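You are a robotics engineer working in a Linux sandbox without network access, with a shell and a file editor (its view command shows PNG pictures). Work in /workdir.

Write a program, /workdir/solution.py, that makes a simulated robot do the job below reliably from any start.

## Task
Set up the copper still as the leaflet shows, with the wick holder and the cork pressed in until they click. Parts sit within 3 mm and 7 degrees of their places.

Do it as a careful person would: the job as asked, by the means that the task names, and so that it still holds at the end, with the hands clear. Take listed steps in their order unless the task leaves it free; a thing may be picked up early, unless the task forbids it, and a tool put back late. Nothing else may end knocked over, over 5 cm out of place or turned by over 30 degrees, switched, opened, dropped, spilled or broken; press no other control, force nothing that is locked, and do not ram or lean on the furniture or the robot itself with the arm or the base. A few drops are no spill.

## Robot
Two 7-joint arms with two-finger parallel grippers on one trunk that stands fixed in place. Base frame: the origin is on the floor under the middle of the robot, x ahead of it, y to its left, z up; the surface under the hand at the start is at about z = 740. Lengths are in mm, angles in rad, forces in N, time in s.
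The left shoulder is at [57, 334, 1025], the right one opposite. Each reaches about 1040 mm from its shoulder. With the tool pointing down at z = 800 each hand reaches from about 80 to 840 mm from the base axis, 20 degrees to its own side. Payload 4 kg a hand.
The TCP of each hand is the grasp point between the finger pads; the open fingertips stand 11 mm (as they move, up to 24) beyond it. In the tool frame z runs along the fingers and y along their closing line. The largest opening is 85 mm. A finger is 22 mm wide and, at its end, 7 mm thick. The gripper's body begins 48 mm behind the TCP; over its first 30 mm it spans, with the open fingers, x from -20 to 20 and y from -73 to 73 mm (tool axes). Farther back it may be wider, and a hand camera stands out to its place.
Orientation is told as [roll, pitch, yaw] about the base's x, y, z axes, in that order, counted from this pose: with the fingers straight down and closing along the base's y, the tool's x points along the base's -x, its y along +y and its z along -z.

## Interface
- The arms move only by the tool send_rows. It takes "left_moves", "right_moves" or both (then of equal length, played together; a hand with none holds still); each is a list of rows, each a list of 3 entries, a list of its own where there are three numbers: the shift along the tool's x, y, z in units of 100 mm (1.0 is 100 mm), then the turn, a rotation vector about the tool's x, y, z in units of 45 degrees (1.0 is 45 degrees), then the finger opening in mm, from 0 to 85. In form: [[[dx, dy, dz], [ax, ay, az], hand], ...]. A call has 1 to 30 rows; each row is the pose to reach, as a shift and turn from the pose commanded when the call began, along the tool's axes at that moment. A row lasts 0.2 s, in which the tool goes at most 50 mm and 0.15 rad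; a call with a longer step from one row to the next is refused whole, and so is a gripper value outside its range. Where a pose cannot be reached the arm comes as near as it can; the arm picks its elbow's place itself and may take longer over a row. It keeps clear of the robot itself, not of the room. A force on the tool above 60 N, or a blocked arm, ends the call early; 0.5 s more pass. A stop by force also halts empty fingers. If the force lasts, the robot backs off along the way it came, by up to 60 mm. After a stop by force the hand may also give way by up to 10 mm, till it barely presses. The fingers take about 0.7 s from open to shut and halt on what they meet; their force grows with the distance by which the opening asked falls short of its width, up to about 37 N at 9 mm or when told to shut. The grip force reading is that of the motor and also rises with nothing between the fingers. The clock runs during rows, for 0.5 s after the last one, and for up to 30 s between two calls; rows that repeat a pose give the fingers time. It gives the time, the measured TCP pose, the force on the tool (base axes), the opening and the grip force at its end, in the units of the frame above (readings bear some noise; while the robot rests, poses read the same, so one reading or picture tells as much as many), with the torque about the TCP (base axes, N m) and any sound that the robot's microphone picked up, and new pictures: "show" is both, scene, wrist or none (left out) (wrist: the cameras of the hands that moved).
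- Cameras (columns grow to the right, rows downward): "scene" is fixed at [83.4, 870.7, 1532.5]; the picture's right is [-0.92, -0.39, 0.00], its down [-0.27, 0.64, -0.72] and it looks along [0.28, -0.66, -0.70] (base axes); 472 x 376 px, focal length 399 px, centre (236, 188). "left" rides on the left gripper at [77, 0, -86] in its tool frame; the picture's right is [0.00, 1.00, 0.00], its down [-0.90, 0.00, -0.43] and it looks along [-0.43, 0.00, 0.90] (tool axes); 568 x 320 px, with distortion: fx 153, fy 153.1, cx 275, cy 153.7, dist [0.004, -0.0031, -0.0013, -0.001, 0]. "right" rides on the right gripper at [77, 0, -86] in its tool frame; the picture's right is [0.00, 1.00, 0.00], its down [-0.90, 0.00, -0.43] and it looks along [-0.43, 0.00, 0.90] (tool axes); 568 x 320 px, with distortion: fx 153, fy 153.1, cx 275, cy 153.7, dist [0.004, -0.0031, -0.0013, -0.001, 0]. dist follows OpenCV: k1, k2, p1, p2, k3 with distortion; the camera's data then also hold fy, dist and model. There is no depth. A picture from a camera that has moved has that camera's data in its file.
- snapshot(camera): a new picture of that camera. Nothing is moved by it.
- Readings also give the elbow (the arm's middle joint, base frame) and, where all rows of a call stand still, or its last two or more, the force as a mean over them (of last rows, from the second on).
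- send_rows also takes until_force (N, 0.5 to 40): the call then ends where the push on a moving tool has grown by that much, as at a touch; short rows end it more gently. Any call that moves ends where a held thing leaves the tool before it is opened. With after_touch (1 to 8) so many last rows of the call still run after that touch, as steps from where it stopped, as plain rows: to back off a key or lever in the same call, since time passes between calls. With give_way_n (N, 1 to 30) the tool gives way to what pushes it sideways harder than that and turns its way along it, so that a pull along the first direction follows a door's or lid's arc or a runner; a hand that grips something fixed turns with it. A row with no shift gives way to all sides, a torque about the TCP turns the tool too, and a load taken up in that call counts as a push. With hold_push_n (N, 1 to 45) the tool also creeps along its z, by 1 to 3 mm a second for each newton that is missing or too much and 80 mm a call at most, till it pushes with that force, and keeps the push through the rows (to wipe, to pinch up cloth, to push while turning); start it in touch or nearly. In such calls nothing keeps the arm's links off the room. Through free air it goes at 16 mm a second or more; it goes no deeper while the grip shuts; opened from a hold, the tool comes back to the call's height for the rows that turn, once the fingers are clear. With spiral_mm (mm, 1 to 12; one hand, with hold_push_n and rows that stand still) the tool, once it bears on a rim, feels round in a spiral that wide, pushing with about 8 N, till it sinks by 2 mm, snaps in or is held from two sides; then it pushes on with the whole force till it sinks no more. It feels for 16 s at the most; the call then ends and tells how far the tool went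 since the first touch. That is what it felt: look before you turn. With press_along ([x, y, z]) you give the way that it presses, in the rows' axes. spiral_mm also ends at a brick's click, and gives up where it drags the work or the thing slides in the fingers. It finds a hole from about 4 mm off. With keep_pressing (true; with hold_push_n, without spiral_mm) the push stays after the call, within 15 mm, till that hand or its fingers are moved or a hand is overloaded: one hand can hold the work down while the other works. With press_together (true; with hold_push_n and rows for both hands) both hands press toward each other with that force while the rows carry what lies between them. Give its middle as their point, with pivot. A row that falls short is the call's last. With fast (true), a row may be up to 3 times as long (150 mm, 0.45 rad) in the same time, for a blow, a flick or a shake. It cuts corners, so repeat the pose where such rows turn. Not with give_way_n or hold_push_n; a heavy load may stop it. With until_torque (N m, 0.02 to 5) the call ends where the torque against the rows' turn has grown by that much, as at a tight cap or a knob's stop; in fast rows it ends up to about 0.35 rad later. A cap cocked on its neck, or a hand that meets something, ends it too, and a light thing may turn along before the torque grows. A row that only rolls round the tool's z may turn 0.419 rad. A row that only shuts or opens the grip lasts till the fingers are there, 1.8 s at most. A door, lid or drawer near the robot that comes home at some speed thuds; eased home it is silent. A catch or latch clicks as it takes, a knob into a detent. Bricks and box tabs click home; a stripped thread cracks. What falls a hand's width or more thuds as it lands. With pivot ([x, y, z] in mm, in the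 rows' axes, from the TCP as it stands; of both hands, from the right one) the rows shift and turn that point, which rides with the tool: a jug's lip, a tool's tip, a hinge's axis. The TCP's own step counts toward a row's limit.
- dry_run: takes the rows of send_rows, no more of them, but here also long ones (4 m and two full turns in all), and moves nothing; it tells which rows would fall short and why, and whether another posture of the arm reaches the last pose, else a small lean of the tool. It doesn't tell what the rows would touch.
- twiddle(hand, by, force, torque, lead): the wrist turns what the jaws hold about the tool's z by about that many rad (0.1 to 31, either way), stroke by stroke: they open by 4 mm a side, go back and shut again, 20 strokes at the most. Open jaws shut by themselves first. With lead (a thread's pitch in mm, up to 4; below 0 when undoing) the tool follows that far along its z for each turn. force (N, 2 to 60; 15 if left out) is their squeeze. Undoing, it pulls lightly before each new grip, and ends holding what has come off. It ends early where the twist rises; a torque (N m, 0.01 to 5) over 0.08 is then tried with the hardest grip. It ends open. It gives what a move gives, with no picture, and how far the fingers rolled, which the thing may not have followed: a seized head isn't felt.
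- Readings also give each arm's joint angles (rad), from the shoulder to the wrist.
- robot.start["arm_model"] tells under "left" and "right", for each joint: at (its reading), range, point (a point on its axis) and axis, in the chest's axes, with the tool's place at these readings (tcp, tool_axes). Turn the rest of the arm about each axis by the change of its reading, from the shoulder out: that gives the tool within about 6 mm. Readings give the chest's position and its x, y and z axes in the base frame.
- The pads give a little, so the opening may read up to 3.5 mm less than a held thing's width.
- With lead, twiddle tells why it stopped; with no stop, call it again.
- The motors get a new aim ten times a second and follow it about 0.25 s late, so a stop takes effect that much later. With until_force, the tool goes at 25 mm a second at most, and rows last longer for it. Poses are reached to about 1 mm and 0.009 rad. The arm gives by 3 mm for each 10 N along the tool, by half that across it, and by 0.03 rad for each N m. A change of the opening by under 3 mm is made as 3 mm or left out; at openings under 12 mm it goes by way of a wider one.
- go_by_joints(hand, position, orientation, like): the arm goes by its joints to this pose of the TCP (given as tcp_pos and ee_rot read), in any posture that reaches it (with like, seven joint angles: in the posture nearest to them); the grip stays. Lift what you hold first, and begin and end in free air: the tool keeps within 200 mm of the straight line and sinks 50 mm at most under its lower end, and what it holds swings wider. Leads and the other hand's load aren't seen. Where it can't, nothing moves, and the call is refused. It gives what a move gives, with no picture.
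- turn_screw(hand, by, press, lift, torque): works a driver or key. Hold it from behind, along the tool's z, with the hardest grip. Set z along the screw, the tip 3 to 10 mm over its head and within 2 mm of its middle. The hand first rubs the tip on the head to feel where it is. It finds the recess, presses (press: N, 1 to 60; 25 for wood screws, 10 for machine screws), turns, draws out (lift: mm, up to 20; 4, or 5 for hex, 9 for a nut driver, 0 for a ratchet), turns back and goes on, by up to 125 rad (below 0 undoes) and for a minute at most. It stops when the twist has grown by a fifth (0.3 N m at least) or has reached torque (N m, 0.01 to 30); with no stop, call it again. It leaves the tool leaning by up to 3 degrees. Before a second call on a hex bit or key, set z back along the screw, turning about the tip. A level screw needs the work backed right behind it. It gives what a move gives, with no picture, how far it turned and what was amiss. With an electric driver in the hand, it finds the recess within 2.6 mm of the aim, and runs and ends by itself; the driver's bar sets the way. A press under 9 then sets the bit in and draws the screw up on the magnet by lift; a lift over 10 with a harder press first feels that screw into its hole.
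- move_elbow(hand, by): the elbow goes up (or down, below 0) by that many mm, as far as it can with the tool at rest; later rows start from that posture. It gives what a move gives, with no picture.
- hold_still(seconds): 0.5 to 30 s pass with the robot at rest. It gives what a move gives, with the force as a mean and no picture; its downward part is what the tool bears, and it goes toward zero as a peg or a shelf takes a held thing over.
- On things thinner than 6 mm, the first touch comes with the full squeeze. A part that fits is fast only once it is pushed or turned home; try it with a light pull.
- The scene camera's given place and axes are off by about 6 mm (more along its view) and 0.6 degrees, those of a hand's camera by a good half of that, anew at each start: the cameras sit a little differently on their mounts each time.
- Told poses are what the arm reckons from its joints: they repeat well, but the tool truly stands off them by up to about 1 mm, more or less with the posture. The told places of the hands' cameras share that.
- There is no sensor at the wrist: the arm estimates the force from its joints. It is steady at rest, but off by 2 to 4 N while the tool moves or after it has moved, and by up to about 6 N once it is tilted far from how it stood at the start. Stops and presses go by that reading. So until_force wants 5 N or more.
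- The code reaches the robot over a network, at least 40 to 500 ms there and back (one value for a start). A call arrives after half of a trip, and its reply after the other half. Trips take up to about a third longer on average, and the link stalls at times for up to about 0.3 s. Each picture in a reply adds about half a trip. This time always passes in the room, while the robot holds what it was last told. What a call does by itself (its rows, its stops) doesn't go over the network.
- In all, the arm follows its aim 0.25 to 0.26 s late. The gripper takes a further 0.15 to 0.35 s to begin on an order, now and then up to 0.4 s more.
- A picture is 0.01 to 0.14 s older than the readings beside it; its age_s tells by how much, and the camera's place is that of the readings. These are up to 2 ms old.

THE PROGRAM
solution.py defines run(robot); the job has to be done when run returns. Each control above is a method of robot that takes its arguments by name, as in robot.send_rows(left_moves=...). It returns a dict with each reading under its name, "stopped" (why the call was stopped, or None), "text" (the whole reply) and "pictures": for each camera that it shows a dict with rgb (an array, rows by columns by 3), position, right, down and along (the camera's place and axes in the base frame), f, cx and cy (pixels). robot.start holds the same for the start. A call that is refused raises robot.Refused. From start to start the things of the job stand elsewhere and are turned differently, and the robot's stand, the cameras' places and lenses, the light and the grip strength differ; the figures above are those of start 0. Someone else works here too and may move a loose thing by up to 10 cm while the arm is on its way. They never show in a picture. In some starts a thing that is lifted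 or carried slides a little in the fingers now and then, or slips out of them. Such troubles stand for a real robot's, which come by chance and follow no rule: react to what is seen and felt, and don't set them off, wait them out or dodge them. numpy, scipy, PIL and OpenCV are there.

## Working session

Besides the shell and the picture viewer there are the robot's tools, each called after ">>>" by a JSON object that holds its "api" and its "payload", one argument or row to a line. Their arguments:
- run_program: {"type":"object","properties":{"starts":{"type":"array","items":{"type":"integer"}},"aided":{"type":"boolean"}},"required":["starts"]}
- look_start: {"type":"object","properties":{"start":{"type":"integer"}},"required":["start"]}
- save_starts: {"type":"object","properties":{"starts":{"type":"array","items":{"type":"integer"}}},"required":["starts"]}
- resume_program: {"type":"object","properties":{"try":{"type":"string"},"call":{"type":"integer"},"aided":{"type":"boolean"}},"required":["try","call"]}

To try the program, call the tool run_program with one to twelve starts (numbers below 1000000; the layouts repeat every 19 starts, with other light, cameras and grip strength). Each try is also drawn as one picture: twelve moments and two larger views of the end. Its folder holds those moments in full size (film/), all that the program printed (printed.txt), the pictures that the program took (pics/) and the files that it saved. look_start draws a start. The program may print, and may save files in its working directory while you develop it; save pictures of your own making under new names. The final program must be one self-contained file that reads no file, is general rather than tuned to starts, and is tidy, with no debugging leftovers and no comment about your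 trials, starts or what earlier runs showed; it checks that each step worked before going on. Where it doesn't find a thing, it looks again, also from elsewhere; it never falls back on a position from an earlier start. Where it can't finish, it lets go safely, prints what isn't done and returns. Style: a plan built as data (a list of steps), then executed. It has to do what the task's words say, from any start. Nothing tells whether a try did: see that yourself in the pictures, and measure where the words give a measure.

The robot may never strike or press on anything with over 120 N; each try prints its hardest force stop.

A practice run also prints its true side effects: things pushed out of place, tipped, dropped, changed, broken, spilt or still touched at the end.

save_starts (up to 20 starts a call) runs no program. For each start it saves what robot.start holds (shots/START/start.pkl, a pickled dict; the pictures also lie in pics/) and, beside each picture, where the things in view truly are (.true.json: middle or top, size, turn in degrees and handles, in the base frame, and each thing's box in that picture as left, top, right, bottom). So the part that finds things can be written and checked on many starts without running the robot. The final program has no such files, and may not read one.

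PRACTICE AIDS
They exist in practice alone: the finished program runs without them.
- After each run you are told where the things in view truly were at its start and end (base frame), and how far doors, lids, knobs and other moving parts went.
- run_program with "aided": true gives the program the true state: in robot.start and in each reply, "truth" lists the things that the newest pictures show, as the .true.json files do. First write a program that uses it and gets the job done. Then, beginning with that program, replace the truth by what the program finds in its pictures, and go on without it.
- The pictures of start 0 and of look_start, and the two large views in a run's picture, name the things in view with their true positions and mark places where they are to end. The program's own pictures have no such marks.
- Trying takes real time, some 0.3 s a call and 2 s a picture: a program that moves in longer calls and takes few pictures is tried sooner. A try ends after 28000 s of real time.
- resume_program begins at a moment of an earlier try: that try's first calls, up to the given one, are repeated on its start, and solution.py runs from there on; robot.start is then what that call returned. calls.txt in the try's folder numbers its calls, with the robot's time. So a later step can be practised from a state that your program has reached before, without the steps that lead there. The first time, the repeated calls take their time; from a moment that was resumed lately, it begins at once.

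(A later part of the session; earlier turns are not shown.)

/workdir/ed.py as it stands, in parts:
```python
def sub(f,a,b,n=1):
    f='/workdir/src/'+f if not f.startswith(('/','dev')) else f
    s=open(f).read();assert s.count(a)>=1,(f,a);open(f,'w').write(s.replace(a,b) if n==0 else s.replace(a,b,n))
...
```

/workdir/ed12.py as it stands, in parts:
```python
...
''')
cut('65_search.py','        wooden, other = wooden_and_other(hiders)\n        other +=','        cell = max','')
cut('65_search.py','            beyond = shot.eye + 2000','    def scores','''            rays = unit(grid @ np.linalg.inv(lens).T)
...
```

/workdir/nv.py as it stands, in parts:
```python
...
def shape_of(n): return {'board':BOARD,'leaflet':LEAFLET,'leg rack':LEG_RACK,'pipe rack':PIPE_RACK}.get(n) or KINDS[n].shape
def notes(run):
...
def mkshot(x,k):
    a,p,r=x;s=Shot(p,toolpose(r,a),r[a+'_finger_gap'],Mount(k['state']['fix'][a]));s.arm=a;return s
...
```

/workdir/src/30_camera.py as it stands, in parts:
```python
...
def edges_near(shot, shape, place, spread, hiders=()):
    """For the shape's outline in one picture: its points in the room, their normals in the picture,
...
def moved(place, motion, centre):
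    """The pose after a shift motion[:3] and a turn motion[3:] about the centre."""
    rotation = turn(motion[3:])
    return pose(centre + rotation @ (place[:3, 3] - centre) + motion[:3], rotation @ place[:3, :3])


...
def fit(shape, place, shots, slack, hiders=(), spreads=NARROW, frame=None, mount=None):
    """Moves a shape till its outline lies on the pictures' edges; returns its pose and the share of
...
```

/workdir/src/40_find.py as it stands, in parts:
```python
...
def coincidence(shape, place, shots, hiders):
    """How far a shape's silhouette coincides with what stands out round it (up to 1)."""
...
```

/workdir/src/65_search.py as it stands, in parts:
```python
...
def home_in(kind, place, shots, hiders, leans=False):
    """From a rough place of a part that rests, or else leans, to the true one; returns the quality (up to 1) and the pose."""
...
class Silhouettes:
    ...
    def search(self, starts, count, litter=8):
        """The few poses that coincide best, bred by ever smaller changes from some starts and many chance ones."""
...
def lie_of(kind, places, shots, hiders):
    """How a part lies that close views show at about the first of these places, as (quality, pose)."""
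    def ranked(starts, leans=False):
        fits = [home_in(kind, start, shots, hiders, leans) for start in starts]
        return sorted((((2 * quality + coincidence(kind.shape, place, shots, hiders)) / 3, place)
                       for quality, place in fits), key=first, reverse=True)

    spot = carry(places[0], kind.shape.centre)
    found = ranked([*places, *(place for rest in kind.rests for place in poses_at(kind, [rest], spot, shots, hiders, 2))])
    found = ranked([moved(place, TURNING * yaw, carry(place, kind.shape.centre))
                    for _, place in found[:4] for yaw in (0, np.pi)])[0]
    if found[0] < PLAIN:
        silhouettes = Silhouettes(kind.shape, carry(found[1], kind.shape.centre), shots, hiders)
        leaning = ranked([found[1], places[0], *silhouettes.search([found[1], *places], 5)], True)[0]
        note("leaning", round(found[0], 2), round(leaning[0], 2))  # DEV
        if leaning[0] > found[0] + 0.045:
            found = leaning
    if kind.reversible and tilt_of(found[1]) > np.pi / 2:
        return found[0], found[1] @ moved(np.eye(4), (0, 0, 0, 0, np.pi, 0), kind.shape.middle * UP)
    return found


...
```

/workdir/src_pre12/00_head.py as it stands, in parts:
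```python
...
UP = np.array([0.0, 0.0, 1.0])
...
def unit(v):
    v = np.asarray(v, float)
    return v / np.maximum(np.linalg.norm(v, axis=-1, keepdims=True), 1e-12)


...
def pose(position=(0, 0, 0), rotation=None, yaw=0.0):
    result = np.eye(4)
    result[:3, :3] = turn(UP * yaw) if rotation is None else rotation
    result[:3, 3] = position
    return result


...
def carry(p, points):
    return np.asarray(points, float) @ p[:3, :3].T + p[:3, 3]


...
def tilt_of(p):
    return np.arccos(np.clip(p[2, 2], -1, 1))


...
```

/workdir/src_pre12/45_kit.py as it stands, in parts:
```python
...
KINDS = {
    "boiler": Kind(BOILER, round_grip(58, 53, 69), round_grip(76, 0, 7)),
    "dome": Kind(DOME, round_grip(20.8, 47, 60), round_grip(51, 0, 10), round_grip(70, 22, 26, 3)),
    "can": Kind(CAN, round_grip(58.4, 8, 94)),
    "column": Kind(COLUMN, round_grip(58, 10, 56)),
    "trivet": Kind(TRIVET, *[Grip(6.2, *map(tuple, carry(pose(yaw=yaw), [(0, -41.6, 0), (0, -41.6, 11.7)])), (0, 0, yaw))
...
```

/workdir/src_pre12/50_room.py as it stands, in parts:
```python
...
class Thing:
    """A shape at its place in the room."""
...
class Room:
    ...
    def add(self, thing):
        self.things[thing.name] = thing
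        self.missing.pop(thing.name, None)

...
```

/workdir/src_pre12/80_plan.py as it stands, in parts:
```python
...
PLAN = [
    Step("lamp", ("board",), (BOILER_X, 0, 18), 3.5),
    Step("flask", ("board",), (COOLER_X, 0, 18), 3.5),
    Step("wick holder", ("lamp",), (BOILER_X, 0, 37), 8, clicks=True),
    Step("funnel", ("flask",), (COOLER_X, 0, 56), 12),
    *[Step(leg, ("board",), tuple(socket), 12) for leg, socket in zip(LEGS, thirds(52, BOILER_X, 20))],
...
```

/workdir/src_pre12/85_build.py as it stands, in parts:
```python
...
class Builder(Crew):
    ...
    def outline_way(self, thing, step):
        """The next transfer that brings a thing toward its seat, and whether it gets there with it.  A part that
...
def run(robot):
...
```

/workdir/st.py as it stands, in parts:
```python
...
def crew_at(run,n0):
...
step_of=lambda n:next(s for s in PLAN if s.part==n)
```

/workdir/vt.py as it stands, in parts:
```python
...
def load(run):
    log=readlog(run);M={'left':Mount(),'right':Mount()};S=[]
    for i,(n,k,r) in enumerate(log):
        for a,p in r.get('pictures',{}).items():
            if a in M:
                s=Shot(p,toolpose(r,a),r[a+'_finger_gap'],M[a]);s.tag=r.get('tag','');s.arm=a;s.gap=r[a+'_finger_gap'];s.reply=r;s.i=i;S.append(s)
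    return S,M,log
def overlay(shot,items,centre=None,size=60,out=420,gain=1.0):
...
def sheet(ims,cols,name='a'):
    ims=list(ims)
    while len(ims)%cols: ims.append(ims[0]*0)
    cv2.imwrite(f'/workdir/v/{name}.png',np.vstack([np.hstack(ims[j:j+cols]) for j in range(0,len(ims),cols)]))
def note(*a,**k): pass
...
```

```bash
cd /workdir && cat src/75_grasp.py; cat dev/e10.py dev/e7.py dev/rec.py
```

```text
# ---------------------------------------------------------------- choosing how to take a part

@dataclass(eq=False)
class Hold:
    """One way of having a part in the fingers: the tool's pose in the part's frame, the part's width,
    and the middle and the length of the line along which the pads touch it."""
    cost: float
    shape: Shape
    tool: np.ndarray
    width: float
    pivot: np.ndarray
    contact: float

    @cached_property
    def clean(self):
        """Whether nothing but the pads touches the part."""
        boxes = np.vstack([finger_boxes(self.width + 3), HAND_BOXES])
        return box_clearance(boxes, carry(inverse(self.tool), self.shape.points)) > 1

    def heft(self, place):
        """What it costs that the part's weight, which goes by its surface, tries to swing it between the pads."""
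        lever = np.cross(self.shape.centre - self.pivot, place[2, :3]) @ self.tool[:3, 1]
        return (len(self.shape.points) * lever / self.contact / 4600) ** 2


@dataclass
class Berth:
    """Where a part is while it is taken or let go of, and how wide the fingers open there."""
    cost: float
    place: np.ndarray
    opening: float


@dataclass
class Transfer:
    """Which hand takes a part how, where from and where to."""
    cost: float
    hand: Hand
    hold: Hold
    start: Berth
    end: Berth


def family_of(shape, grip, axes):
    """The holds with these tool axes in which the pads get enough of a grip's line, the best first."""
    line, family = np.linspace(grip.start, grip.end, 60), []
    line, span = line[np.argsort(line @ axes[:, 2])], np.linalg.norm(line[-1] - line[0])
    sideways = (line[-1] - line[0]) @ axes[:, 2] < span / 2
    step, along = 1.5 if span < 14 else 3.0, (line - line[0]) @ axes[:, 0] * sideways
    offsets = np.array(list(itertools.product(np.arange(along.min() - 12, along.max() + 13, step), (0,),
                                              np.arange(-3, 9 + min(span, 20), step))))
    x, _, z = np.moveaxis((line - line[0]) @ axes - offsets[:, None], -1, 0)
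    touches = (np.abs(x) < PAD - 1) & (z < -1) & (z > -30)
    contacts = touches.mean(1) * span
    for i in np.flatnonzero(contacts > grip.least):
        aside, deep = x[i, touches[i]].mean(), -z[i, touches[i]].mean()
        cost = grip.doubt + 10 / contacts[i] + (aside / 8) ** 2 + 2 / deep + deep / 60
        tool = pose(line[0] + axes @ (offsets[i] - UP * fingertip(grip.width)), axes)
        family.append(Hold(cost, shape, tool, grip.width, line[touches[i]].mean(0), contacts[i]))
    return sorted(family, key=lambda hold: hold.cost)


@lru_cache(maxsize=None)
def holds_of(kind):
    """The ways of holding a part, in families that have the tool turned alike."""
    families = [family_of(kind.shape, grip, turn(grip.turned) @ tool_axes(flip, lean)) for grip in kind.grips
                for flip in ((0, np.pi) if kind.period or not grip.leans else (0,))
                for lean in (np.arange(-12, 13) / 4 if grip.leans else (0,))]
    return [family for family in families if family]


def spins_of(kind, place):
    """The poses that a part at this place has when it is turned into itself."""
    if kind.period:
        return [place @ pose(yaw=yaw) for yaw in np.arange(0, WHOLE - 0.1, kind.period)]
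    level, count = (np.arctan2(place[2, 1], place[2, 0]), 96) if tilt_of(place) > 0.1 else (-yaw_of(place), 36)
    return [place @ pose(yaw=level + yaw) for yaw in np.arange(count) * WHOLE / count]


@lru_cache(maxsize=None)
def hand_skin(width, opening):
    """Points on the open fingers; and on the whole hand, with the fingertips as they close to a width."""
    fingers = np.vstack([skin(*box, 4.0) for box in finger_boxes(opening)[[0, 1, 5, 6]]])
    coarse = np.vstack([finger_boxes(opening)[[2, 3, 4, 7, 8, 9]], HAND_BOXES]) + [[-3], [3]]
    others = [skin(*box, 4.0) for box in finger_boxes(width)[::5]] + [skin(*box, 12.0) for box in coarse]
    return len(fingers), np.vstack([fingers, *others]).T.astype(np.float32)


class Site:
    """A place where a part is to be taken or left, straight from above.  It keeps how high
    the hand has to stay round it, for several clearances."""
    CLEARANCES, DREADS = (1.5, 3, 5, 8), (np.inf, 4.0, 1.0, 0.3, 0.0)
    SPAN = 330

    def __init__(self, room, thing, place, rise=50.0):
        self.kind, self.rise = KINDS[thing.name], rise
        self.places = np.array(spins_of(self.kind, place))
        self.corner = np.r_[place[:2, 3] - self.SPAN - 0.5, 0]
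        others = self.relief(np.vstack([body.points + UP * 2 * body.margin for body in room.bodies([thing])]), 13)
        self.heights = np.stack([cv2.dilate(others, disc(c)).ravel() + c / 2.5 for c in self.CLEARANCES])
        self.own = cv2.dilate(self.relief(carry(place, thing.shape.points), 5), disc(1)).ravel()
        self.turns, self.strain, self.berth = map(lru_cache(maxsize=None), (self.turns, self.strain, self.berth))

    def relief(self, points, gap):
        """The greatest height of the points over each square millimetre, with narrow gaps closed."""
        heights = np.full((2 * self.SPAN,) * 2, TABLE, np.float32)
        cells = (points - self.corner)[:, :2].astype(int)
        within = ((cells >= 0) & (cells < 2 * self.SPAN)).all(1)
        np.maximum.at(heights, tuple(cells[within].T), points[within, 2].astype(np.float32))
        return cv2.morphologyEx(heights, cv2.MORPH_CLOSE, np.ones((gap, gap)))

    def crowding(self, tool, width, opening):
        """What it costs that the hand comes near to things."""
        fingers, points = hand_skin(width, opening)
        x, y, z = np.float32(tool[:3, :3]) @ points + np.float32(tool[:3, 3] - self.corner)[:, None]
        cells = x.astype(int) * 2 * self.SPAN + y.astype(int)
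        if (z[:fingers] < self.own.take(cells[:fingers])).any():
            return np.inf
        return self.DREADS[(z > self.heights.take(cells, axis=1, mode="clip")).all(1).sum()]

    def turns(self, hand, lead):
        """The part's spins that suit a family of holds, the likeliest first, with what their slants cost."""
        tools = self.places @ lead.tool
        outward = unit((tools[0, :3, 3] - hand.chain.shoulder) * (1, 1, 0))
        tilts, rolls = np.arccos(np.clip(-tools[:, 2, 2], -1, 1)), np.abs(tools[:, 2, 1])
        costs = 0.7 * tilts ** 2 + 0.1 * (1 - tools[:, :3, 0] @ outward) + 5 * rolls ** 2
        return [(costs[i], i) for i in np.argsort(costs) if tilts[i] < 1.65 and (rolls[i] < 0.55 or len(tools) == 1)]

    def strain(self, hand, lead, spin):
        """What the arm's posture costs for a family of holds, down there and above."""
        tools = [shifted(self.places[spin] @ lead.tool, UP * up) for up in (self.rise, 0)]
        if not hand.chain.in_reach(tools[0]) or hand.clearance(tools[0], HAND_BOXES) < ROOMY + 2:
            return np.inf
        postures = [hand.chain.posture(tool) for tool in tools]
        for margin, cost in ((25, 0.0), (8, 2.5)):
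            ease = min(hand.ease(joints, margin) for joints in postures)
            if ease > 0:
                return cost + 2 * max(0, 0.55 - ease) if ease > LEEWAY else np.inf
        return np.inf

    def berth(self, hand, lead, hold):
        """The best way for a hand to be here with a hold, or None."""
        best, limit = None, 8.0
        tips = carry(hold.tool, corners(finger_boxes(hold.width)[::5]).reshape(-1, 3))
        lowest = (self.places[:, 2, :3] @ tips.T).min(1) + self.places[:, 2, 3]
        for slant, spin in self.turns(hand, lead):
            if slant >= limit:
                break
            place = self.places[spin]
            base = slant + self.strain(hand, lead, spin) + hold.heft(place) if lowest[spin] > TABLE + 0.6 else np.inf
            for extra, pinch in ((6, 1.2), (10, 0.3), (15, 0.0)):
                if base + pinch < limit:
                    opening = min(max(hold.width + extra, 14), 85)
                    cost = base + pinch + self.crowding(place @ hold.tool, hold.width, opening)
                    if cost < limit:
                        best, limit = Berth(cost, place, opening), cost - 0.03
        return best


def plan_transfer(hands, here, there, limit, backward=False):
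    """The best way under the limit for one of the hands to bring a part from one site to another, or None.
    backward: the second site is the likelier one to rule a hold out."""
    best, options = None, []
    for family, hand in itertools.product(holds_of(here.kind), hands):
        turns = [site.turns(hand, family[0]) for site in (here, there)]
        if all(turns):
            whim = hand.failures // 2 * (1 + np.sin(1e3 * family[0].cost * hand.failures))      # after failures, try otherwise
            options.append((family[0].cost + turns[0][0][0] + turns[1][0][0] + whim, family, hand))
    for least, family, hand in sorted(options, key=first):
        sites, lead = (there, here) if backward else (here, there), family[0]
        if least >= limit or not all(any(site.strain(hand, lead, spin) < np.inf for _, spin in site.turns(hand, lead))
                                     for site in sites):
            continue
        for hold in family:
            cost, berths = least + hold.cost - lead.cost, []
            for site in sites:
                berth = cost < limit and hold.clean and site.berth(hand, lead, hold)
                cost += berth.cost - site.turns(hand, lead)[0][0] if berth else np.inf
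                berths.append(berth)
            if cost < limit:
                best, limit = Transfer(cost, hand, hold, *berths[::-1 if backward else 1]), 0.93 * cost
    return best


def free_spots(room, thing):
    """Open places on the table, those that are roomy and near to the thing first."""
    others = np.vstack([body.points[::3, :2] for body in room.bodies([thing])])
    low, high = np.sort(room.table, axis=0)[1:3] + np.outer((1, -1), (45, 70)) + np.outer((1, -1), (1, 1)) * thing.shape.reach
    grid = np.stack(np.meshgrid(*[np.arange(a, b, 25) for a, b in zip(low, high)]), -1).reshape(-1, 2)
    free = cKDTree(others).query(grid)[0] - thing.shape.reach
    worth = (np.minimum(free, 110) - np.linalg.norm(grid - thing.middle[:2], axis=1) / 8
             - np.maximum(np.linalg.norm(np.abs(grid) - (57, 250), axis=1) - 520, 0))
    spots = []
    for i in np.argsort(-worth):
        if free[i] > 20 and len(spots) < 6 and all(np.linalg.norm(grid[i] - spot) > 90 for spot in spots):
            spots.append(grid[i])
    return spots


def stops_at(room, thing, spot, rest):
    """The sites on a spot of the table where a thing rests so, turned this way and that."""
    for yaw in np.arange(0, max(KINDS[thing.name].period_at(rest), 0.1), np.pi / 3):
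        place = pose(yaw=yaw) @ rest
        yield Site(room, thing, shifted(place, (*(spot - carry(place, thing.shape.middle)[:2]), TABLE)))


def plan_tipping(hands, thing, here, tilts, limit):
    """The best way to set a thing down in the open at the first of these tilts that can be had, or None."""
    best, room = None, hands[0].room
    for tilt in tilts:
        for spot in free_spots(room, thing)[:4]:
            for stop in stops_at(room, thing, spot, tipped(thing.shape, tilt)):
                best = plan_transfer(hands, here, stop, 0.9 * best.cost if best else limit) or best
        if best:
            break
    return best


def plan_relay(hands, thing, here, there, limit):
    """The best way to set a thing down in the open so that it can be brought on from there, or None.
    With no site to bring it to, it is to be stood up on the spot."""
    best, room = None, hands[0].room
    like_now = sorted(here.kind.steady, key=lambda rest: abs(tilt_of(rest) - min(tilt_of(thing.pose), np.pi / 2)))
    for rest, spot in itertools.product(like_now, free_spots(room, thing)):
        goal = there or next(stops_at(room, thing, spot, np.eye(4)))
        for stop in stops_at(room, thing, spot, rest):
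            relay = plan_transfer(hands, here, stop, limit - 1.5)
            onward = relay and plan_transfer(hands, stop, goal, limit - relay.cost, backward=True)
            if onward:
                best, limit = relay, 0.9 * (relay.cost + onward.cost)
                best.total = relay.cost + onward.cost  # DEV
        if best:
            return best
    return None


def plan_handover(hands, thing, here, there, limit):
    """The best way to hold a thing upright in the air, clear of the board, for the other hand to bring it on."""
    best, room = None, hands[0].room
    spots = itertools.product((360, 440, 520), (-150, 0, 150))
    for spot in sorted(spots, key=lambda spot: -np.linalg.norm(room.things["board"].middle[:2] - spot)):
        for yaw in np.arange(4) * np.pi / 2:
            meeting = Site(room, thing, pose((*spot, TABLE + 220), yaw=yaw))
            meeting.own[:] = TABLE      # a finger may be under the thing, as it leaves backward
            offer = plan_transfer(hands, here, meeting, limit - 1.5, backward=True)
            onward = offer and plan_transfer([offer.hand.other], meeting, there, limit - offer.cost)
            if onward and np.linalg.norm(offer.hold.pivot - onward.hold.pivot) > 45:
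                best, limit = offer, 0.9 * (offer.cost + onward.cost)
        if best:
            return best
    return None


_run=run
def run(robot):
    import traceback
    t0=_time.process_time();rec=Rec(robot);init=Builder.__init__;sv=Builder.survey
    def i2(s,r): init(s,r);rec.crew=s
    def s2(s): sv(s);note('END','survey cpu',round(_time.process_time()-t0),set(LOOSE)-set(s.room.things) or '')
    Builder.__init__=i2;Builder.survey=s2
    try: _run(rec)
    except Exception as e: note('END',repr(e),traceback.format_exc())
    note('END','fitted',len(rec.crew.fitted),'cpu',round(_time.process_time()-t0),'t',rec.last['t'])


_DROPS={308:'pipe,thermometer',309:'funnel,pipe',310:'trivet,pipe',311:'coil,pipe',312:'boiler,pipe',313:'column,pipe',314:'pipe,cork',315:'second leg,pipe'}.get(_K,'').split(',')
_send=Hand.send
def _send2(h,poses,**o):
    if h.load and h.load.name in _DROPS and not o and h.opening==0:
        if getattr(h,'fuse',None) is None: h.fuse=int(_rng.integers(2,18))
        B=h.room.things['board'].pose
        near=[i for i,p in enumerate(poses) if (np.abs(carry(inverse(B),carry(p@h.hold,h.load.shape.middle))[:2])<(160,95)).all()]
        k=min(h.fuse,max(near[0]-2,0) if near and h.fuse>=0 and poses[0][2,3]-h.aim[2,3]<5 else 99)
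        if len(poses)>k:
            h.fuse=None;_DROPS.remove(h.load.name)
            if k: _send(h,poses[:k])
            thing,h.load=h.load,None
            h.opening=min(85,h.gap+12);_send(h,poses[k:k+1]);note('TROUBLE','injected drop',thing.name,'from',round(carry(h.pose@h.hold,thing.shape.points)[:,2].min()-TABLE))
            h.send([h.aim]*3);h.grip(0);h.load=thing;h.mind_load({'stopped':'left the tool'})
        h.fuse-=len(poses)
    return _send(h,poses,**o)
Hand.send=_send2


_run=run
def run(robot):
    import traceback
    t0=_time.process_time();rec=Rec(robot);init=Builder.__init__;sv=Builder.survey
    def i2(s,r): init(s,r);rec.crew=s
    def s2(s): sv(s);note('END','survey cpu',round(_time.process_time()-t0),set(LOOSE)-set(s.room.things) or '')
    Builder.__init__=i2;Builder.survey=s2
    try: _run(rec)
    except Exception as e: note('END',repr(e),traceback.format_exc())
    note('END','fitted',len(rec.crew.fitted),'cpu',round(_time.process_time()-t0),'t',rec.last['t'])


import pickle as _pk, time as _time
np.set_printoptions(precision=1, suppress=True, linewidth=200, floatmode='fixed')
_REC=[None]
class Rec:
    """records all calls"""
    def __init__(s,robot):
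        s._r=robot;s.start=robot.start;s.Refused=robot.Refused;s.tag='';s.f=open('log.pkl','wb');s.last=robot.start;s.n=0;s.put(('start',{},robot.start));_REC[0]=s;s.crew=None;s.txt=open('notes.txt','w')
    def put(s,x): _pk.dump(x,s.f);s.f.flush()
    def __getattr__(s,n):
        f=getattr(s._r,n)
        def g(**kw):
            t=_time.time();r=f(**kw);r['real']=_time.time()-t;r['tag']=s.tag;s.n+=1
            if 'left_tcp_pos' not in r: s.put((n,kw,{**{k:v for k,v in s.last.items() if k.startswith(('left_','right_','t'))},**r,'noread':1}))
            else: s.last=r;s.put((n,kw,r))
            return r
        return g
def state_of(c):
    return dict(fix={h.name:h.mount.fix for h in c.hands},table=c.room.table,things={k:t.pose for k,t in c.room.things.items()},opening={h.name:h.opening for h in c.hands},home={h.name:h.is_parked for h in c.hands},loads={h.name:(h.load.name,h.hold,c.plan.hold.pivot) for h in c.hands if h.load})
def note(*a,**k):
    s=_REC[0]
    if not s: return
    line=' '.join(str(x) for x in (s.n,)+a);print(line,file=s.txt,flush=True)
    if a[0] in('TROUBLE','seek','END','slip'): print(line)
    s.put(('note',dict(k,line=line,what=a[0],state=state_of(s.crew) if s.crew and s.crew.room else None),{}))
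def said(r): return [l for l in r["text"].split("\n") if not l.startswith(("left_", "right_", "chest", "t:","left j","right j"))]
import os as _os
_K=int((_os.getcwd().split('start')+['0'])[1]);_rng=np.random.default_rng(_K)
def OFFSET(): return np.zeros(3)
```

```bash
cd /workdir && export OMP_NUM_THREADS=1 OPENBLAS_NUM_THREADS=1; sed -n '/STEP sieve/,$p' runs/021_start389/notes.txt | cut -c1-170 | head -50
cat > t114.py <<'E'
# python3 t114.py RUN from to : redo the examine notes with the present lie_of
from nv import *
def redo(run,lo=0,hi=9999,draw=None):
    N,log=notes(run);haunts={}
    for n,k,pics in N:
        if k['what']=='examine' and lo<=n<=hi:
            name,P=k['show'][0];st=k['state'];kind=KINDS[name]
            known=[Thing(m,shape_of(m),p,8*(m=='leaflet')) for m,p in st['things'].items() if m!=name and m not in('left','right')]
            S=[mkshot(x,k) for x in pics]
            nom=st['things']['board']@pose(next(s.seat for s in PLAN if s.part==name))
            starts=[k['before']]+[nom]*int(np.linalg.norm(carry(nom,kind.shape.middle)-carry(k['before'],kind.shape.middle))<kind.shape.reach)
            t=time.time();q,Q=lie_of(kind,starts,S,known)
            m=kind.shape.middle;old=re.search(r'examine \D*([\d.]+)',k['line'])[1]
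            print(run[:3],run[9:],n,name,old,'->',round(q,2),carry(Q,m).round(),'d',(carry(Q,m)-carry(P,m)).round(),'tilt',np.degrees([tilt_of(P),tilt_of(Q),np.arccos(min(1,P[:3,2]@Q[:3,2]))]).round(),'%.0fs'%(time.time()-t),flush=True)
            if draw is not None:
                for s in S: draw.append(overlay(s,[(kind.shape,Q)],carry(Q,m),np.clip(3.6*kind.shape.reach*153/np.linalg.norm(s.eye-carry(Q,m)),50,330),280))
                pickle.dump(Q,open(f'/tmp/Q{run[9:]}_{n}.pkl','wb'))
if __name__=='__main__':
    ims=[];redo(sys.argv[1],int(sys.argv[2]),int(sys.argv[3]),ims);sheet(ims[:24],6)
E
python3 t114.py 021_start389 400 600
```

```text
403 STEP sieve
405 sight board 0.75 [0.2 0.2 0.2] -0.0
405 sight boiler 0.57 [0.5 0.5 0.0] 0.0
405 parent boiler [0.8 1.0]
409 sight sieve 0.7 [-0.7  1.3  0.0] 0.0
409 plan  right [1.3 0.0 0.7] tilts [0.0 0.0] w 12 27 22
411 hover 0.72 [ 0.6 -0.2  0.0]
413 grip [-0.0 -0.0  0.1] [ 0.1  0.0 -0.4] gap -0.1 [ 0.4 -0.7 -0.1]
413 gripped
415 hold  gap -0.1
416 TROUBLE the sieve slipped out of the fingers
429 seek sieve 0.41 [588.4  71.3 879.5] 0.0
435 leaning 0.31 0.45
435 examine sieve 0.45 [594.1  68.3 882.4] moved [ 5.7 -3.0  2.9] tilt [ 0.0 61.0 61.0]
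442 leaning 0.33 0.47
442 examine sieve 0.47 [592.6  69.1 881.2] moved [-1.5  0.8 -1.2] tilt [61.0 95.0 80.0]
442 TROUBLE there is no way to take the sieve
448 leaning 0.43 0.44
448 examine sieve 0.43 [583.0  72.5 881.2] moved [-9.6  3.4  0.0] tilt [ 95.0  95.0 167.0]
452 sight sieve 0.55 [ 1.6 -1.2  0.0] -19.8
452 plan relay34 left [2.6 1.4 0.8] tilts [ 9.0 52.0] w 12 22 27
454 hover 0.47 [ 0.6 -0.9  0.1]
457 TROUBLE the fingers met something on their way to the sieve
465 seek sieve 0.37 [581.3  77.0 879.5] 0.0
471 leaning 0.34 0.53
471 examine sieve 0.53 [592.0  71.4 892.3] moved [10.7 -5.6 12.8] tilt [ 0.0 76.0 76.0]
478 leaning 0.49 0.5
478 examine sieve 0.49 [593.0  71.0 892.3] moved [ 1.0 -0.4  0.0] tilt [76.0 76.0 27.0]
485 sight sieve 0.38 [-0.3  2.1  0.0] -20.1
485 plan relay17 right [2.1 0.7 0.8] tilts [ 6.0 56.0] w 12 27 27
487 hover 0.52 [-4.2 -0.7  0.4]
487 TROUBLE the sieve has been moved
498 seek sieve 0.25 [ 643.6 -140.1  765.3] 90.0
509 leaning 0.12 0.1
509 examine sieve 0.12 [ 637.8 -105.0  748.5] moved [ -5.8  35.2 -16.8] tilt [90.0  0.0 90.0]
552 seek sieve 0.28 [ 309.0 -487.8  765.3] 90.0
561 leaning 0.31 0.32
561 examine sieve 0.31 [ 286.9 -511.2  748.5] moved [-22.1 -23.4 -16.8] tilt [ 90.0 180.0  90.0]
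561 seek sieve 0.26 [ 309.6 -526.5  765.3] 90.0
570 leaning 0.28 0.3
570 examine sieve 0.28 [ 285.0 -532.0  748.5] moved [-24.6  -5.5 -16.8] tilt [ 90.0 180.0  90.0]
614 seek sieve 0.23 [ 303.9 -506.4  765.3] 90.0
623 leaning 0.26 0.27
623 examine sieve 0.26 [ 299.9 -495.1  765.3] moved [-4.1 11.3  0.0] tilt [90.0 90.0  0.0]
623 seek sieve 0.23 [ 304.4 -535.6  765.3] 90.0
630 leaning 0.25 0.3
630 examine sieve 0.3 [ 296.7 -519.2  782.4] moved [-7.7 16.3 17.2] tilt [ 90.0 120.0  31.0]
630 TROUBLE not found sieve
675 seek sieve 0.36 [585.5  77.5 879.5] 0.0
684 leaning 0.36 0.54
021 389 435 sieve 0.45 -> 0.55 [577.  77. 885.] d [-17.   8.   2.] tilt [61. 55. 85.] 3s
021 389 442 sieve 0.47 -> 0.58 [577.  78. 885.] d [-16.   9.   4.] tilt [ 95.  48. 143.] 3s
021 389 448 sieve 0.43 -> 0.55 [577.  78. 885.] d [-7.  5.  4.] tilt [95. 48. 49.] 3s
021 389 471 sieve 0.53 -> 0.56 [585.  73. 883.] d [ -7.   2. -10.] tilt [ 76. 118.  42.] 3s
021 389 478 sieve 0.49 -> 0.67 [579.  77. 884.] d [-14.   6.  -8.] tilt [ 76.  43. 111.] 3s
021 389 509 sieve 0.12 -> 0.09 [ 638. -105.  749.] d [0. 0. 0.] tilt [0. 0. 0.] 1s
021 389 561 sieve 0.31 -> 0.31 [ 287. -511.  749.] d [0. 0. 0.] tilt [180. 180.   0.] 3s
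021 389 570 sieve 0.28 -> 0.28 [ 285. -532.  749.] d [0. 0. 0.] tilt [180. 180.   0.] 3s
```

View /workdir/v/a.png

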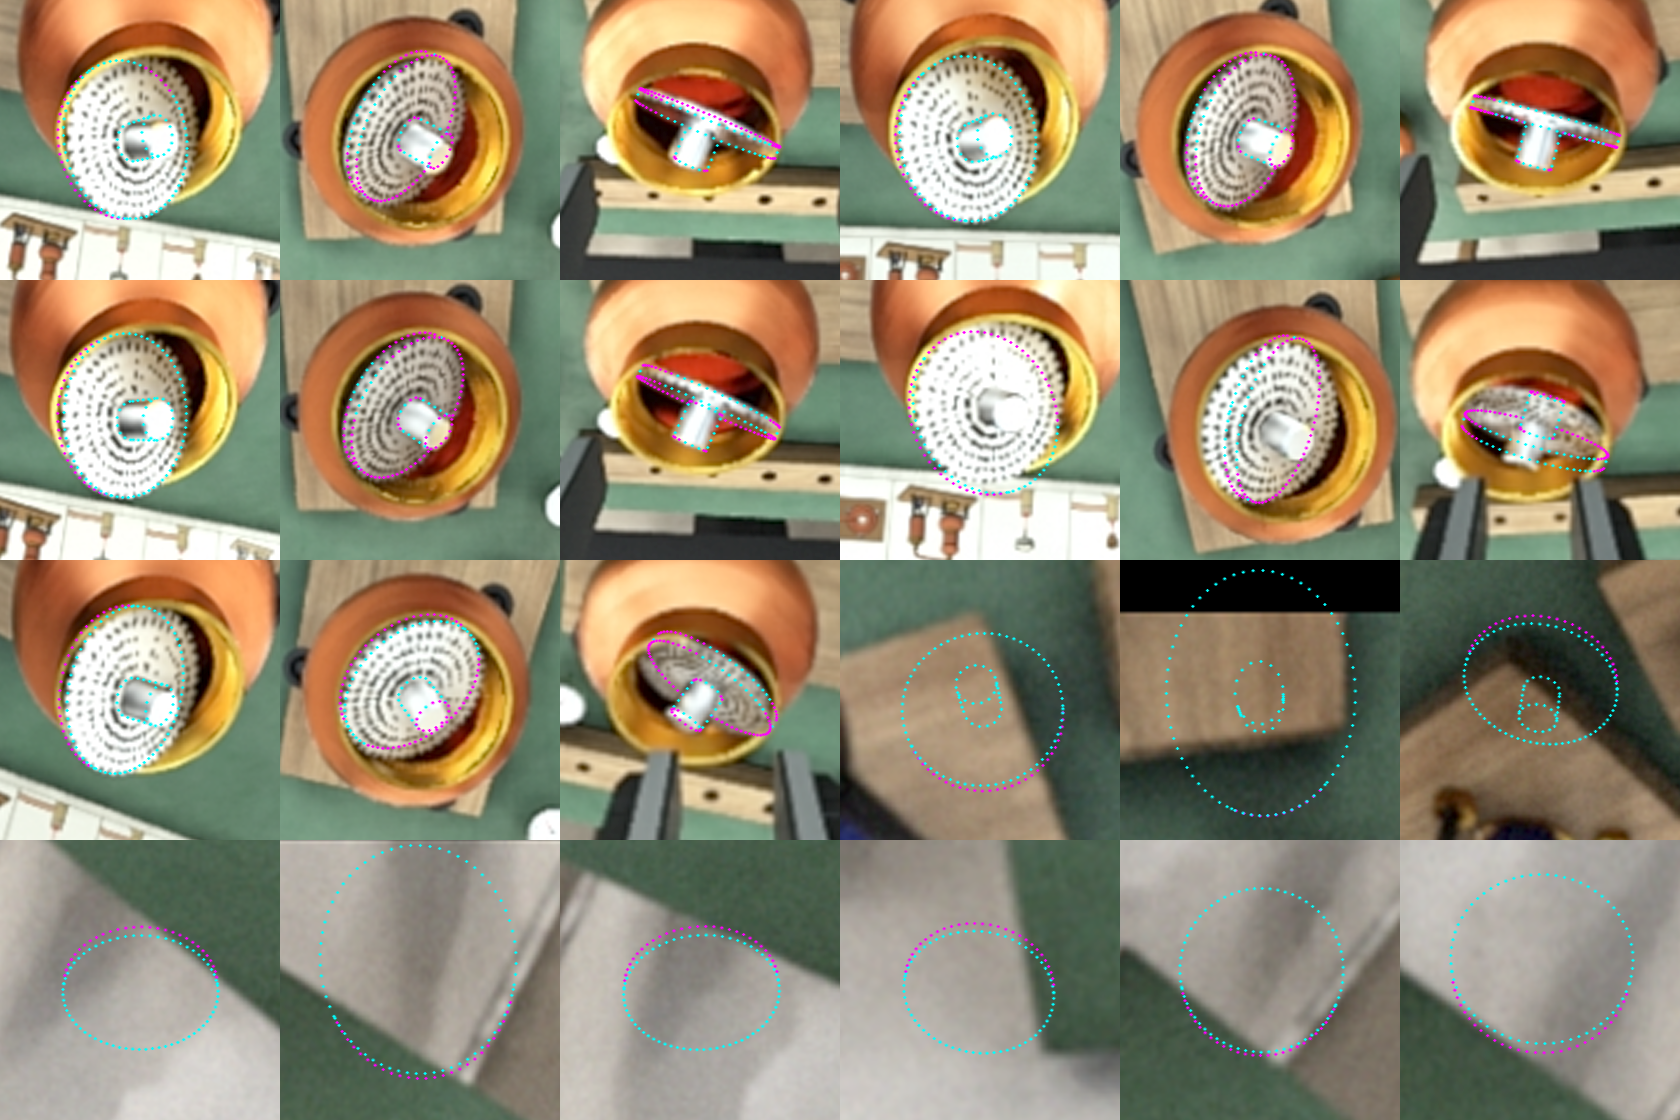

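```bash
cd /workdir && export OMP_NUM_THREADS=1 OPENBLAS_NUM_THREADS=1; cat > ed13.py <<'E'
from ed import *
sub('65_search.py','''        note("leaning", round''','''        for _ in range(2):
            centre, axes = carry(leaning[1], kind.shape.centre), leaning[1][:3, :2].T
            nudged = [moved(leaning[1], np.r_[0, 0, 0, axis * by], centre) for axis in axes for by in (-0.25, 0.25, np.pi)]
            leaning = max(leaning, ranked(nudged, True)[0], key=first)
        note("leaning", round''')
E
cat ed.py; python3 ed13.py; python3 t114.py 021_start389 400 480
cat > t115.py <<'E'
import vt;RS=vt.Shot
from st import *
run,name=sys.argv[1:3]
for n in map(int,sys.argv[3:]):
    P=pickle.load(open(f'/tmp/Q{run[9:]}_{n}.pkl','rb'))
    f,c=crew_at(run,n);th=Thing(name,KINDS[name].shape,P);c.room.add(th)
    if name in c.fitted: c.fitted.remove(name)
    t=time.time()
    try:
        w,fin=c.outline_way(th,step_of(name));print(n,w.hand.name,np.array([w.cost,w.hold.cost,w.start.cost,w.end.cost]),'end tilt',np.degrees(tilt_of(w.end.place)).round(),'w',w.hold.width,w.start.opening,'tool tilts',np.degrees([np.pi-tilt_of(b.place@w.hold.tool) for b in (w.start,w.end)]).round(),round(time.time()-t))
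    except Trouble as e: print(n,e,round(time.time()-t))
E
python3 t115.py 021_start389 sieve 435 442 448 471 478 | grep -v LEEWAY
```

```text
def sub(f,a,b,n=1):
    f='/workdir/src/'+f if not f.startswith(('/','dev')) else f
    s=open(f).read();assert s.count(a)>=1,(f,a);open(f,'w').write(s.replace(a,b) if n==0 else s.replace(a,b,n))
def cut(f,a,b,new):
    f='/workdir/src/'+f
    s=open(f).read();i=s.index(a);j=s.index(b,i+1) if b else len(s);open(f,'w').write(s[:i]+new+s[j:])
021 389 435 sieve 0.45 -> 0.55 [577.  77. 885.] d [-17.   8.   2.] tilt [61. 55. 85.] 5s
021 389 442 sieve 0.47 -> 0.59 [577.  78. 885.] d [-16.   9.   4.] tilt [ 95.  49. 144.] 6s
021 389 448 sieve 0.43 -> 0.55 [576.  78. 886.] d [-7.  5.  4.] tilt [95. 47. 49.] 6s
021 389 471 sieve 0.53 -> 0.56 [585.  73. 883.] d [ -7.   2. -10.] tilt [ 76. 118.  42.] 5s
021 389 478 sieve 0.49 -> 0.67 [585.  74. 875.] d [ -8.   3. -18.] tilt [ 76. 142.  72.] 6s
435 right [4.04 2.24 1.75 0.05] end tilt 0.0 w 12 22 tool tilts [41. 14.] 6
442 right [3.4  1.7  1.65 0.05] end tilt 0.0 w 12 22 tool tilts [35. 14.] 3
448 right [3.4  1.7  1.65 0.05] end tilt 0.0 w 12 22 tool tilts [33. 14.] 3
471 there is no way to take the sieve 67
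478 there is no way to take the sieve 55
```

```bash
cd /workdir && export OMP_NUM_THREADS=1 OPENBLAS_NUM_THREADS=1; cat > t116.py <<'E'
from nv import *
run='021_start389';N,log=notes(run)
good=pickle.load(open('/tmp/Qstart389_442.pkl'.replace('start',''),'rb')) if 0 else pickle.load(open('/tmp/Q389_442.pkl','rb'))
for n,k,pics in N:
    if k['what']=='examine' and 400<=n<=480:
        name,P=k['show'][0];st=k['state'];kind=KINDS[name]
        known=[Thing(m,shape_of(m),p,8*(m=='leaflet')) for m,p in st['things'].items() if m!=name]
        S=[mkshot(x,k) for x in pics];out=[]
        c=carry(good,kind.shape.centre)
        for a in (-.2,0,.2):
          for fl in (0,np.pi):
            ax=unit(np.cross(UP,good[:3,2]))
            q,Q=home_in(kind,moved(good,np.r_[0,0,0,ax*(a+fl)],c),S,known,True)
            sup=fit(kind.shape,Q,S,np.zeros(6),known,(1,))[1]
            cnt=sum((lambda e:e[4]@e[4])(edges_near(s,kind.shape,Q,1,known)) for s in S)
            out.append(f"{np.degrees(tilt_of(Q)):.0f}: q{q:.2f} s{sup:.2f} n{cnt:.0f} c{coincidence(kind.shape,Q,S,known):.2f}")
        print(n,' | '.join(out))
E
python3 t116.py; sed -n 1,87p src/20_models.py | grep -n -A3 "^SIEVE\|^BOILER\|^CAN"
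```

```text
435 41: q0.41 s0.53 n255 c0.50 | 138: q0.49 s0.65 n172 c0.50 | 49: q0.49 s0.57 n208 c0.57 | 130: q0.50 s0.67 n136 c0.53 | 56: q0.50 s0.62 n214 c0.59 | 114: q0.45 s0.57 n147 c0.48
442 40: q0.43 s0.54 n256 c0.55 | 137: q0.53 s0.67 n147 c0.56 | 47: q0.56 s0.67 n200 c0.62 | 133: q0.52 s0.65 n137 c0.52 | 57: q0.49 s0.54 n214 c0.54 | 115: q0.41 s0.54 n139 c0.54
448 43: q0.44 s0.58 n230 c0.51 | 138: q0.44 s0.61 n160 c0.49 | 49: q0.48 s0.58 n203 c0.55 | 130: q0.51 s0.65 n140 c0.51 | 58: q0.49 s0.54 n214 c0.52 | 116: q0.44 s0.55 n149 c0.49
471 38: q0.47 s0.54 n248 c0.62 | 137: q0.53 s0.61 n147 c0.61 | 45: q0.55 s0.60 n225 c0.65 | 134: q0.49 s0.60 n150 c0.61 | 63: q0.54 s0.55 n175 c0.59 | 119: q0.52 s0.59 n153 c0.59
478 39: q0.59 s0.61 n210 c0.59 | 143: q0.57 s0.65 n128 c0.61 | 41: q0.60 s0.66 n223 c0.72 | 134: q0.59 s0.65 n116 c0.65 | 54: q0.54 s0.55 n182 c0.62 | 123: q0.53 s0.54 n135 c0.58
29:BOILER_X, COOLER_X = -62.0, 72.0
30-BOARD = Shape(
31-    Block((-134.2, -69.35, 0), (134.2, 69.35, 17.7), WOOD),
32-    collar(25.7, 23.4, 18, 21.5, BRASS, (BOILER_X, 0, 0)),
--
59:BOILER = turned((0, 0, COPPER), (38, 0, COPPER), (38, 7, COPPER), (43.5, 7, COPPER), (46.6, 15, COPPER),
60-                (48.5, 23, COPPER), (49, 31, COPPER), (45.2, 39, COPPER), (39.3, 46, COPPER), (29, 53, BRASS),
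61-                (29, 69, BRASS), (27, 69, BRASS), (26.8, 55.2, BRASS), (22.9, 55.2, COPPER), (0, 55, COPPER))
62:CAN = turned((0, 0, COPPER), (20, 0, COPPER), (20, 8, COPPER), (29.3, 8, COPPER), (29.3, 86, BRASS),
63-             (29.3, 94, BRASS), (26.9, 94, COPPER), (26.9, 10, COPPER), (0, 10, COPPER))
64:SIEVE = turned((0, 0, STEEL), (25.3, 0, STEEL), (25.3, 4, STEEL), (6, 4, STEEL), (6, 17, STEEL), (0, 17, STEEL))
65-COIL = Shape(
66-    Lathe([(0, 0, BRASS), (3.5, 0, BRASS), (3.5, 22.5, BRASS), (10.5, 22.5, BRASS), (10.5, 25.5, BRASS), (0, 25.5, BRASS)]),
67-    Lathe([(0, 29, COPPER), (20.5, 32, COPPER), (20.5, 89, COPPER), (8, 92, COPPER)], exact=False),
```

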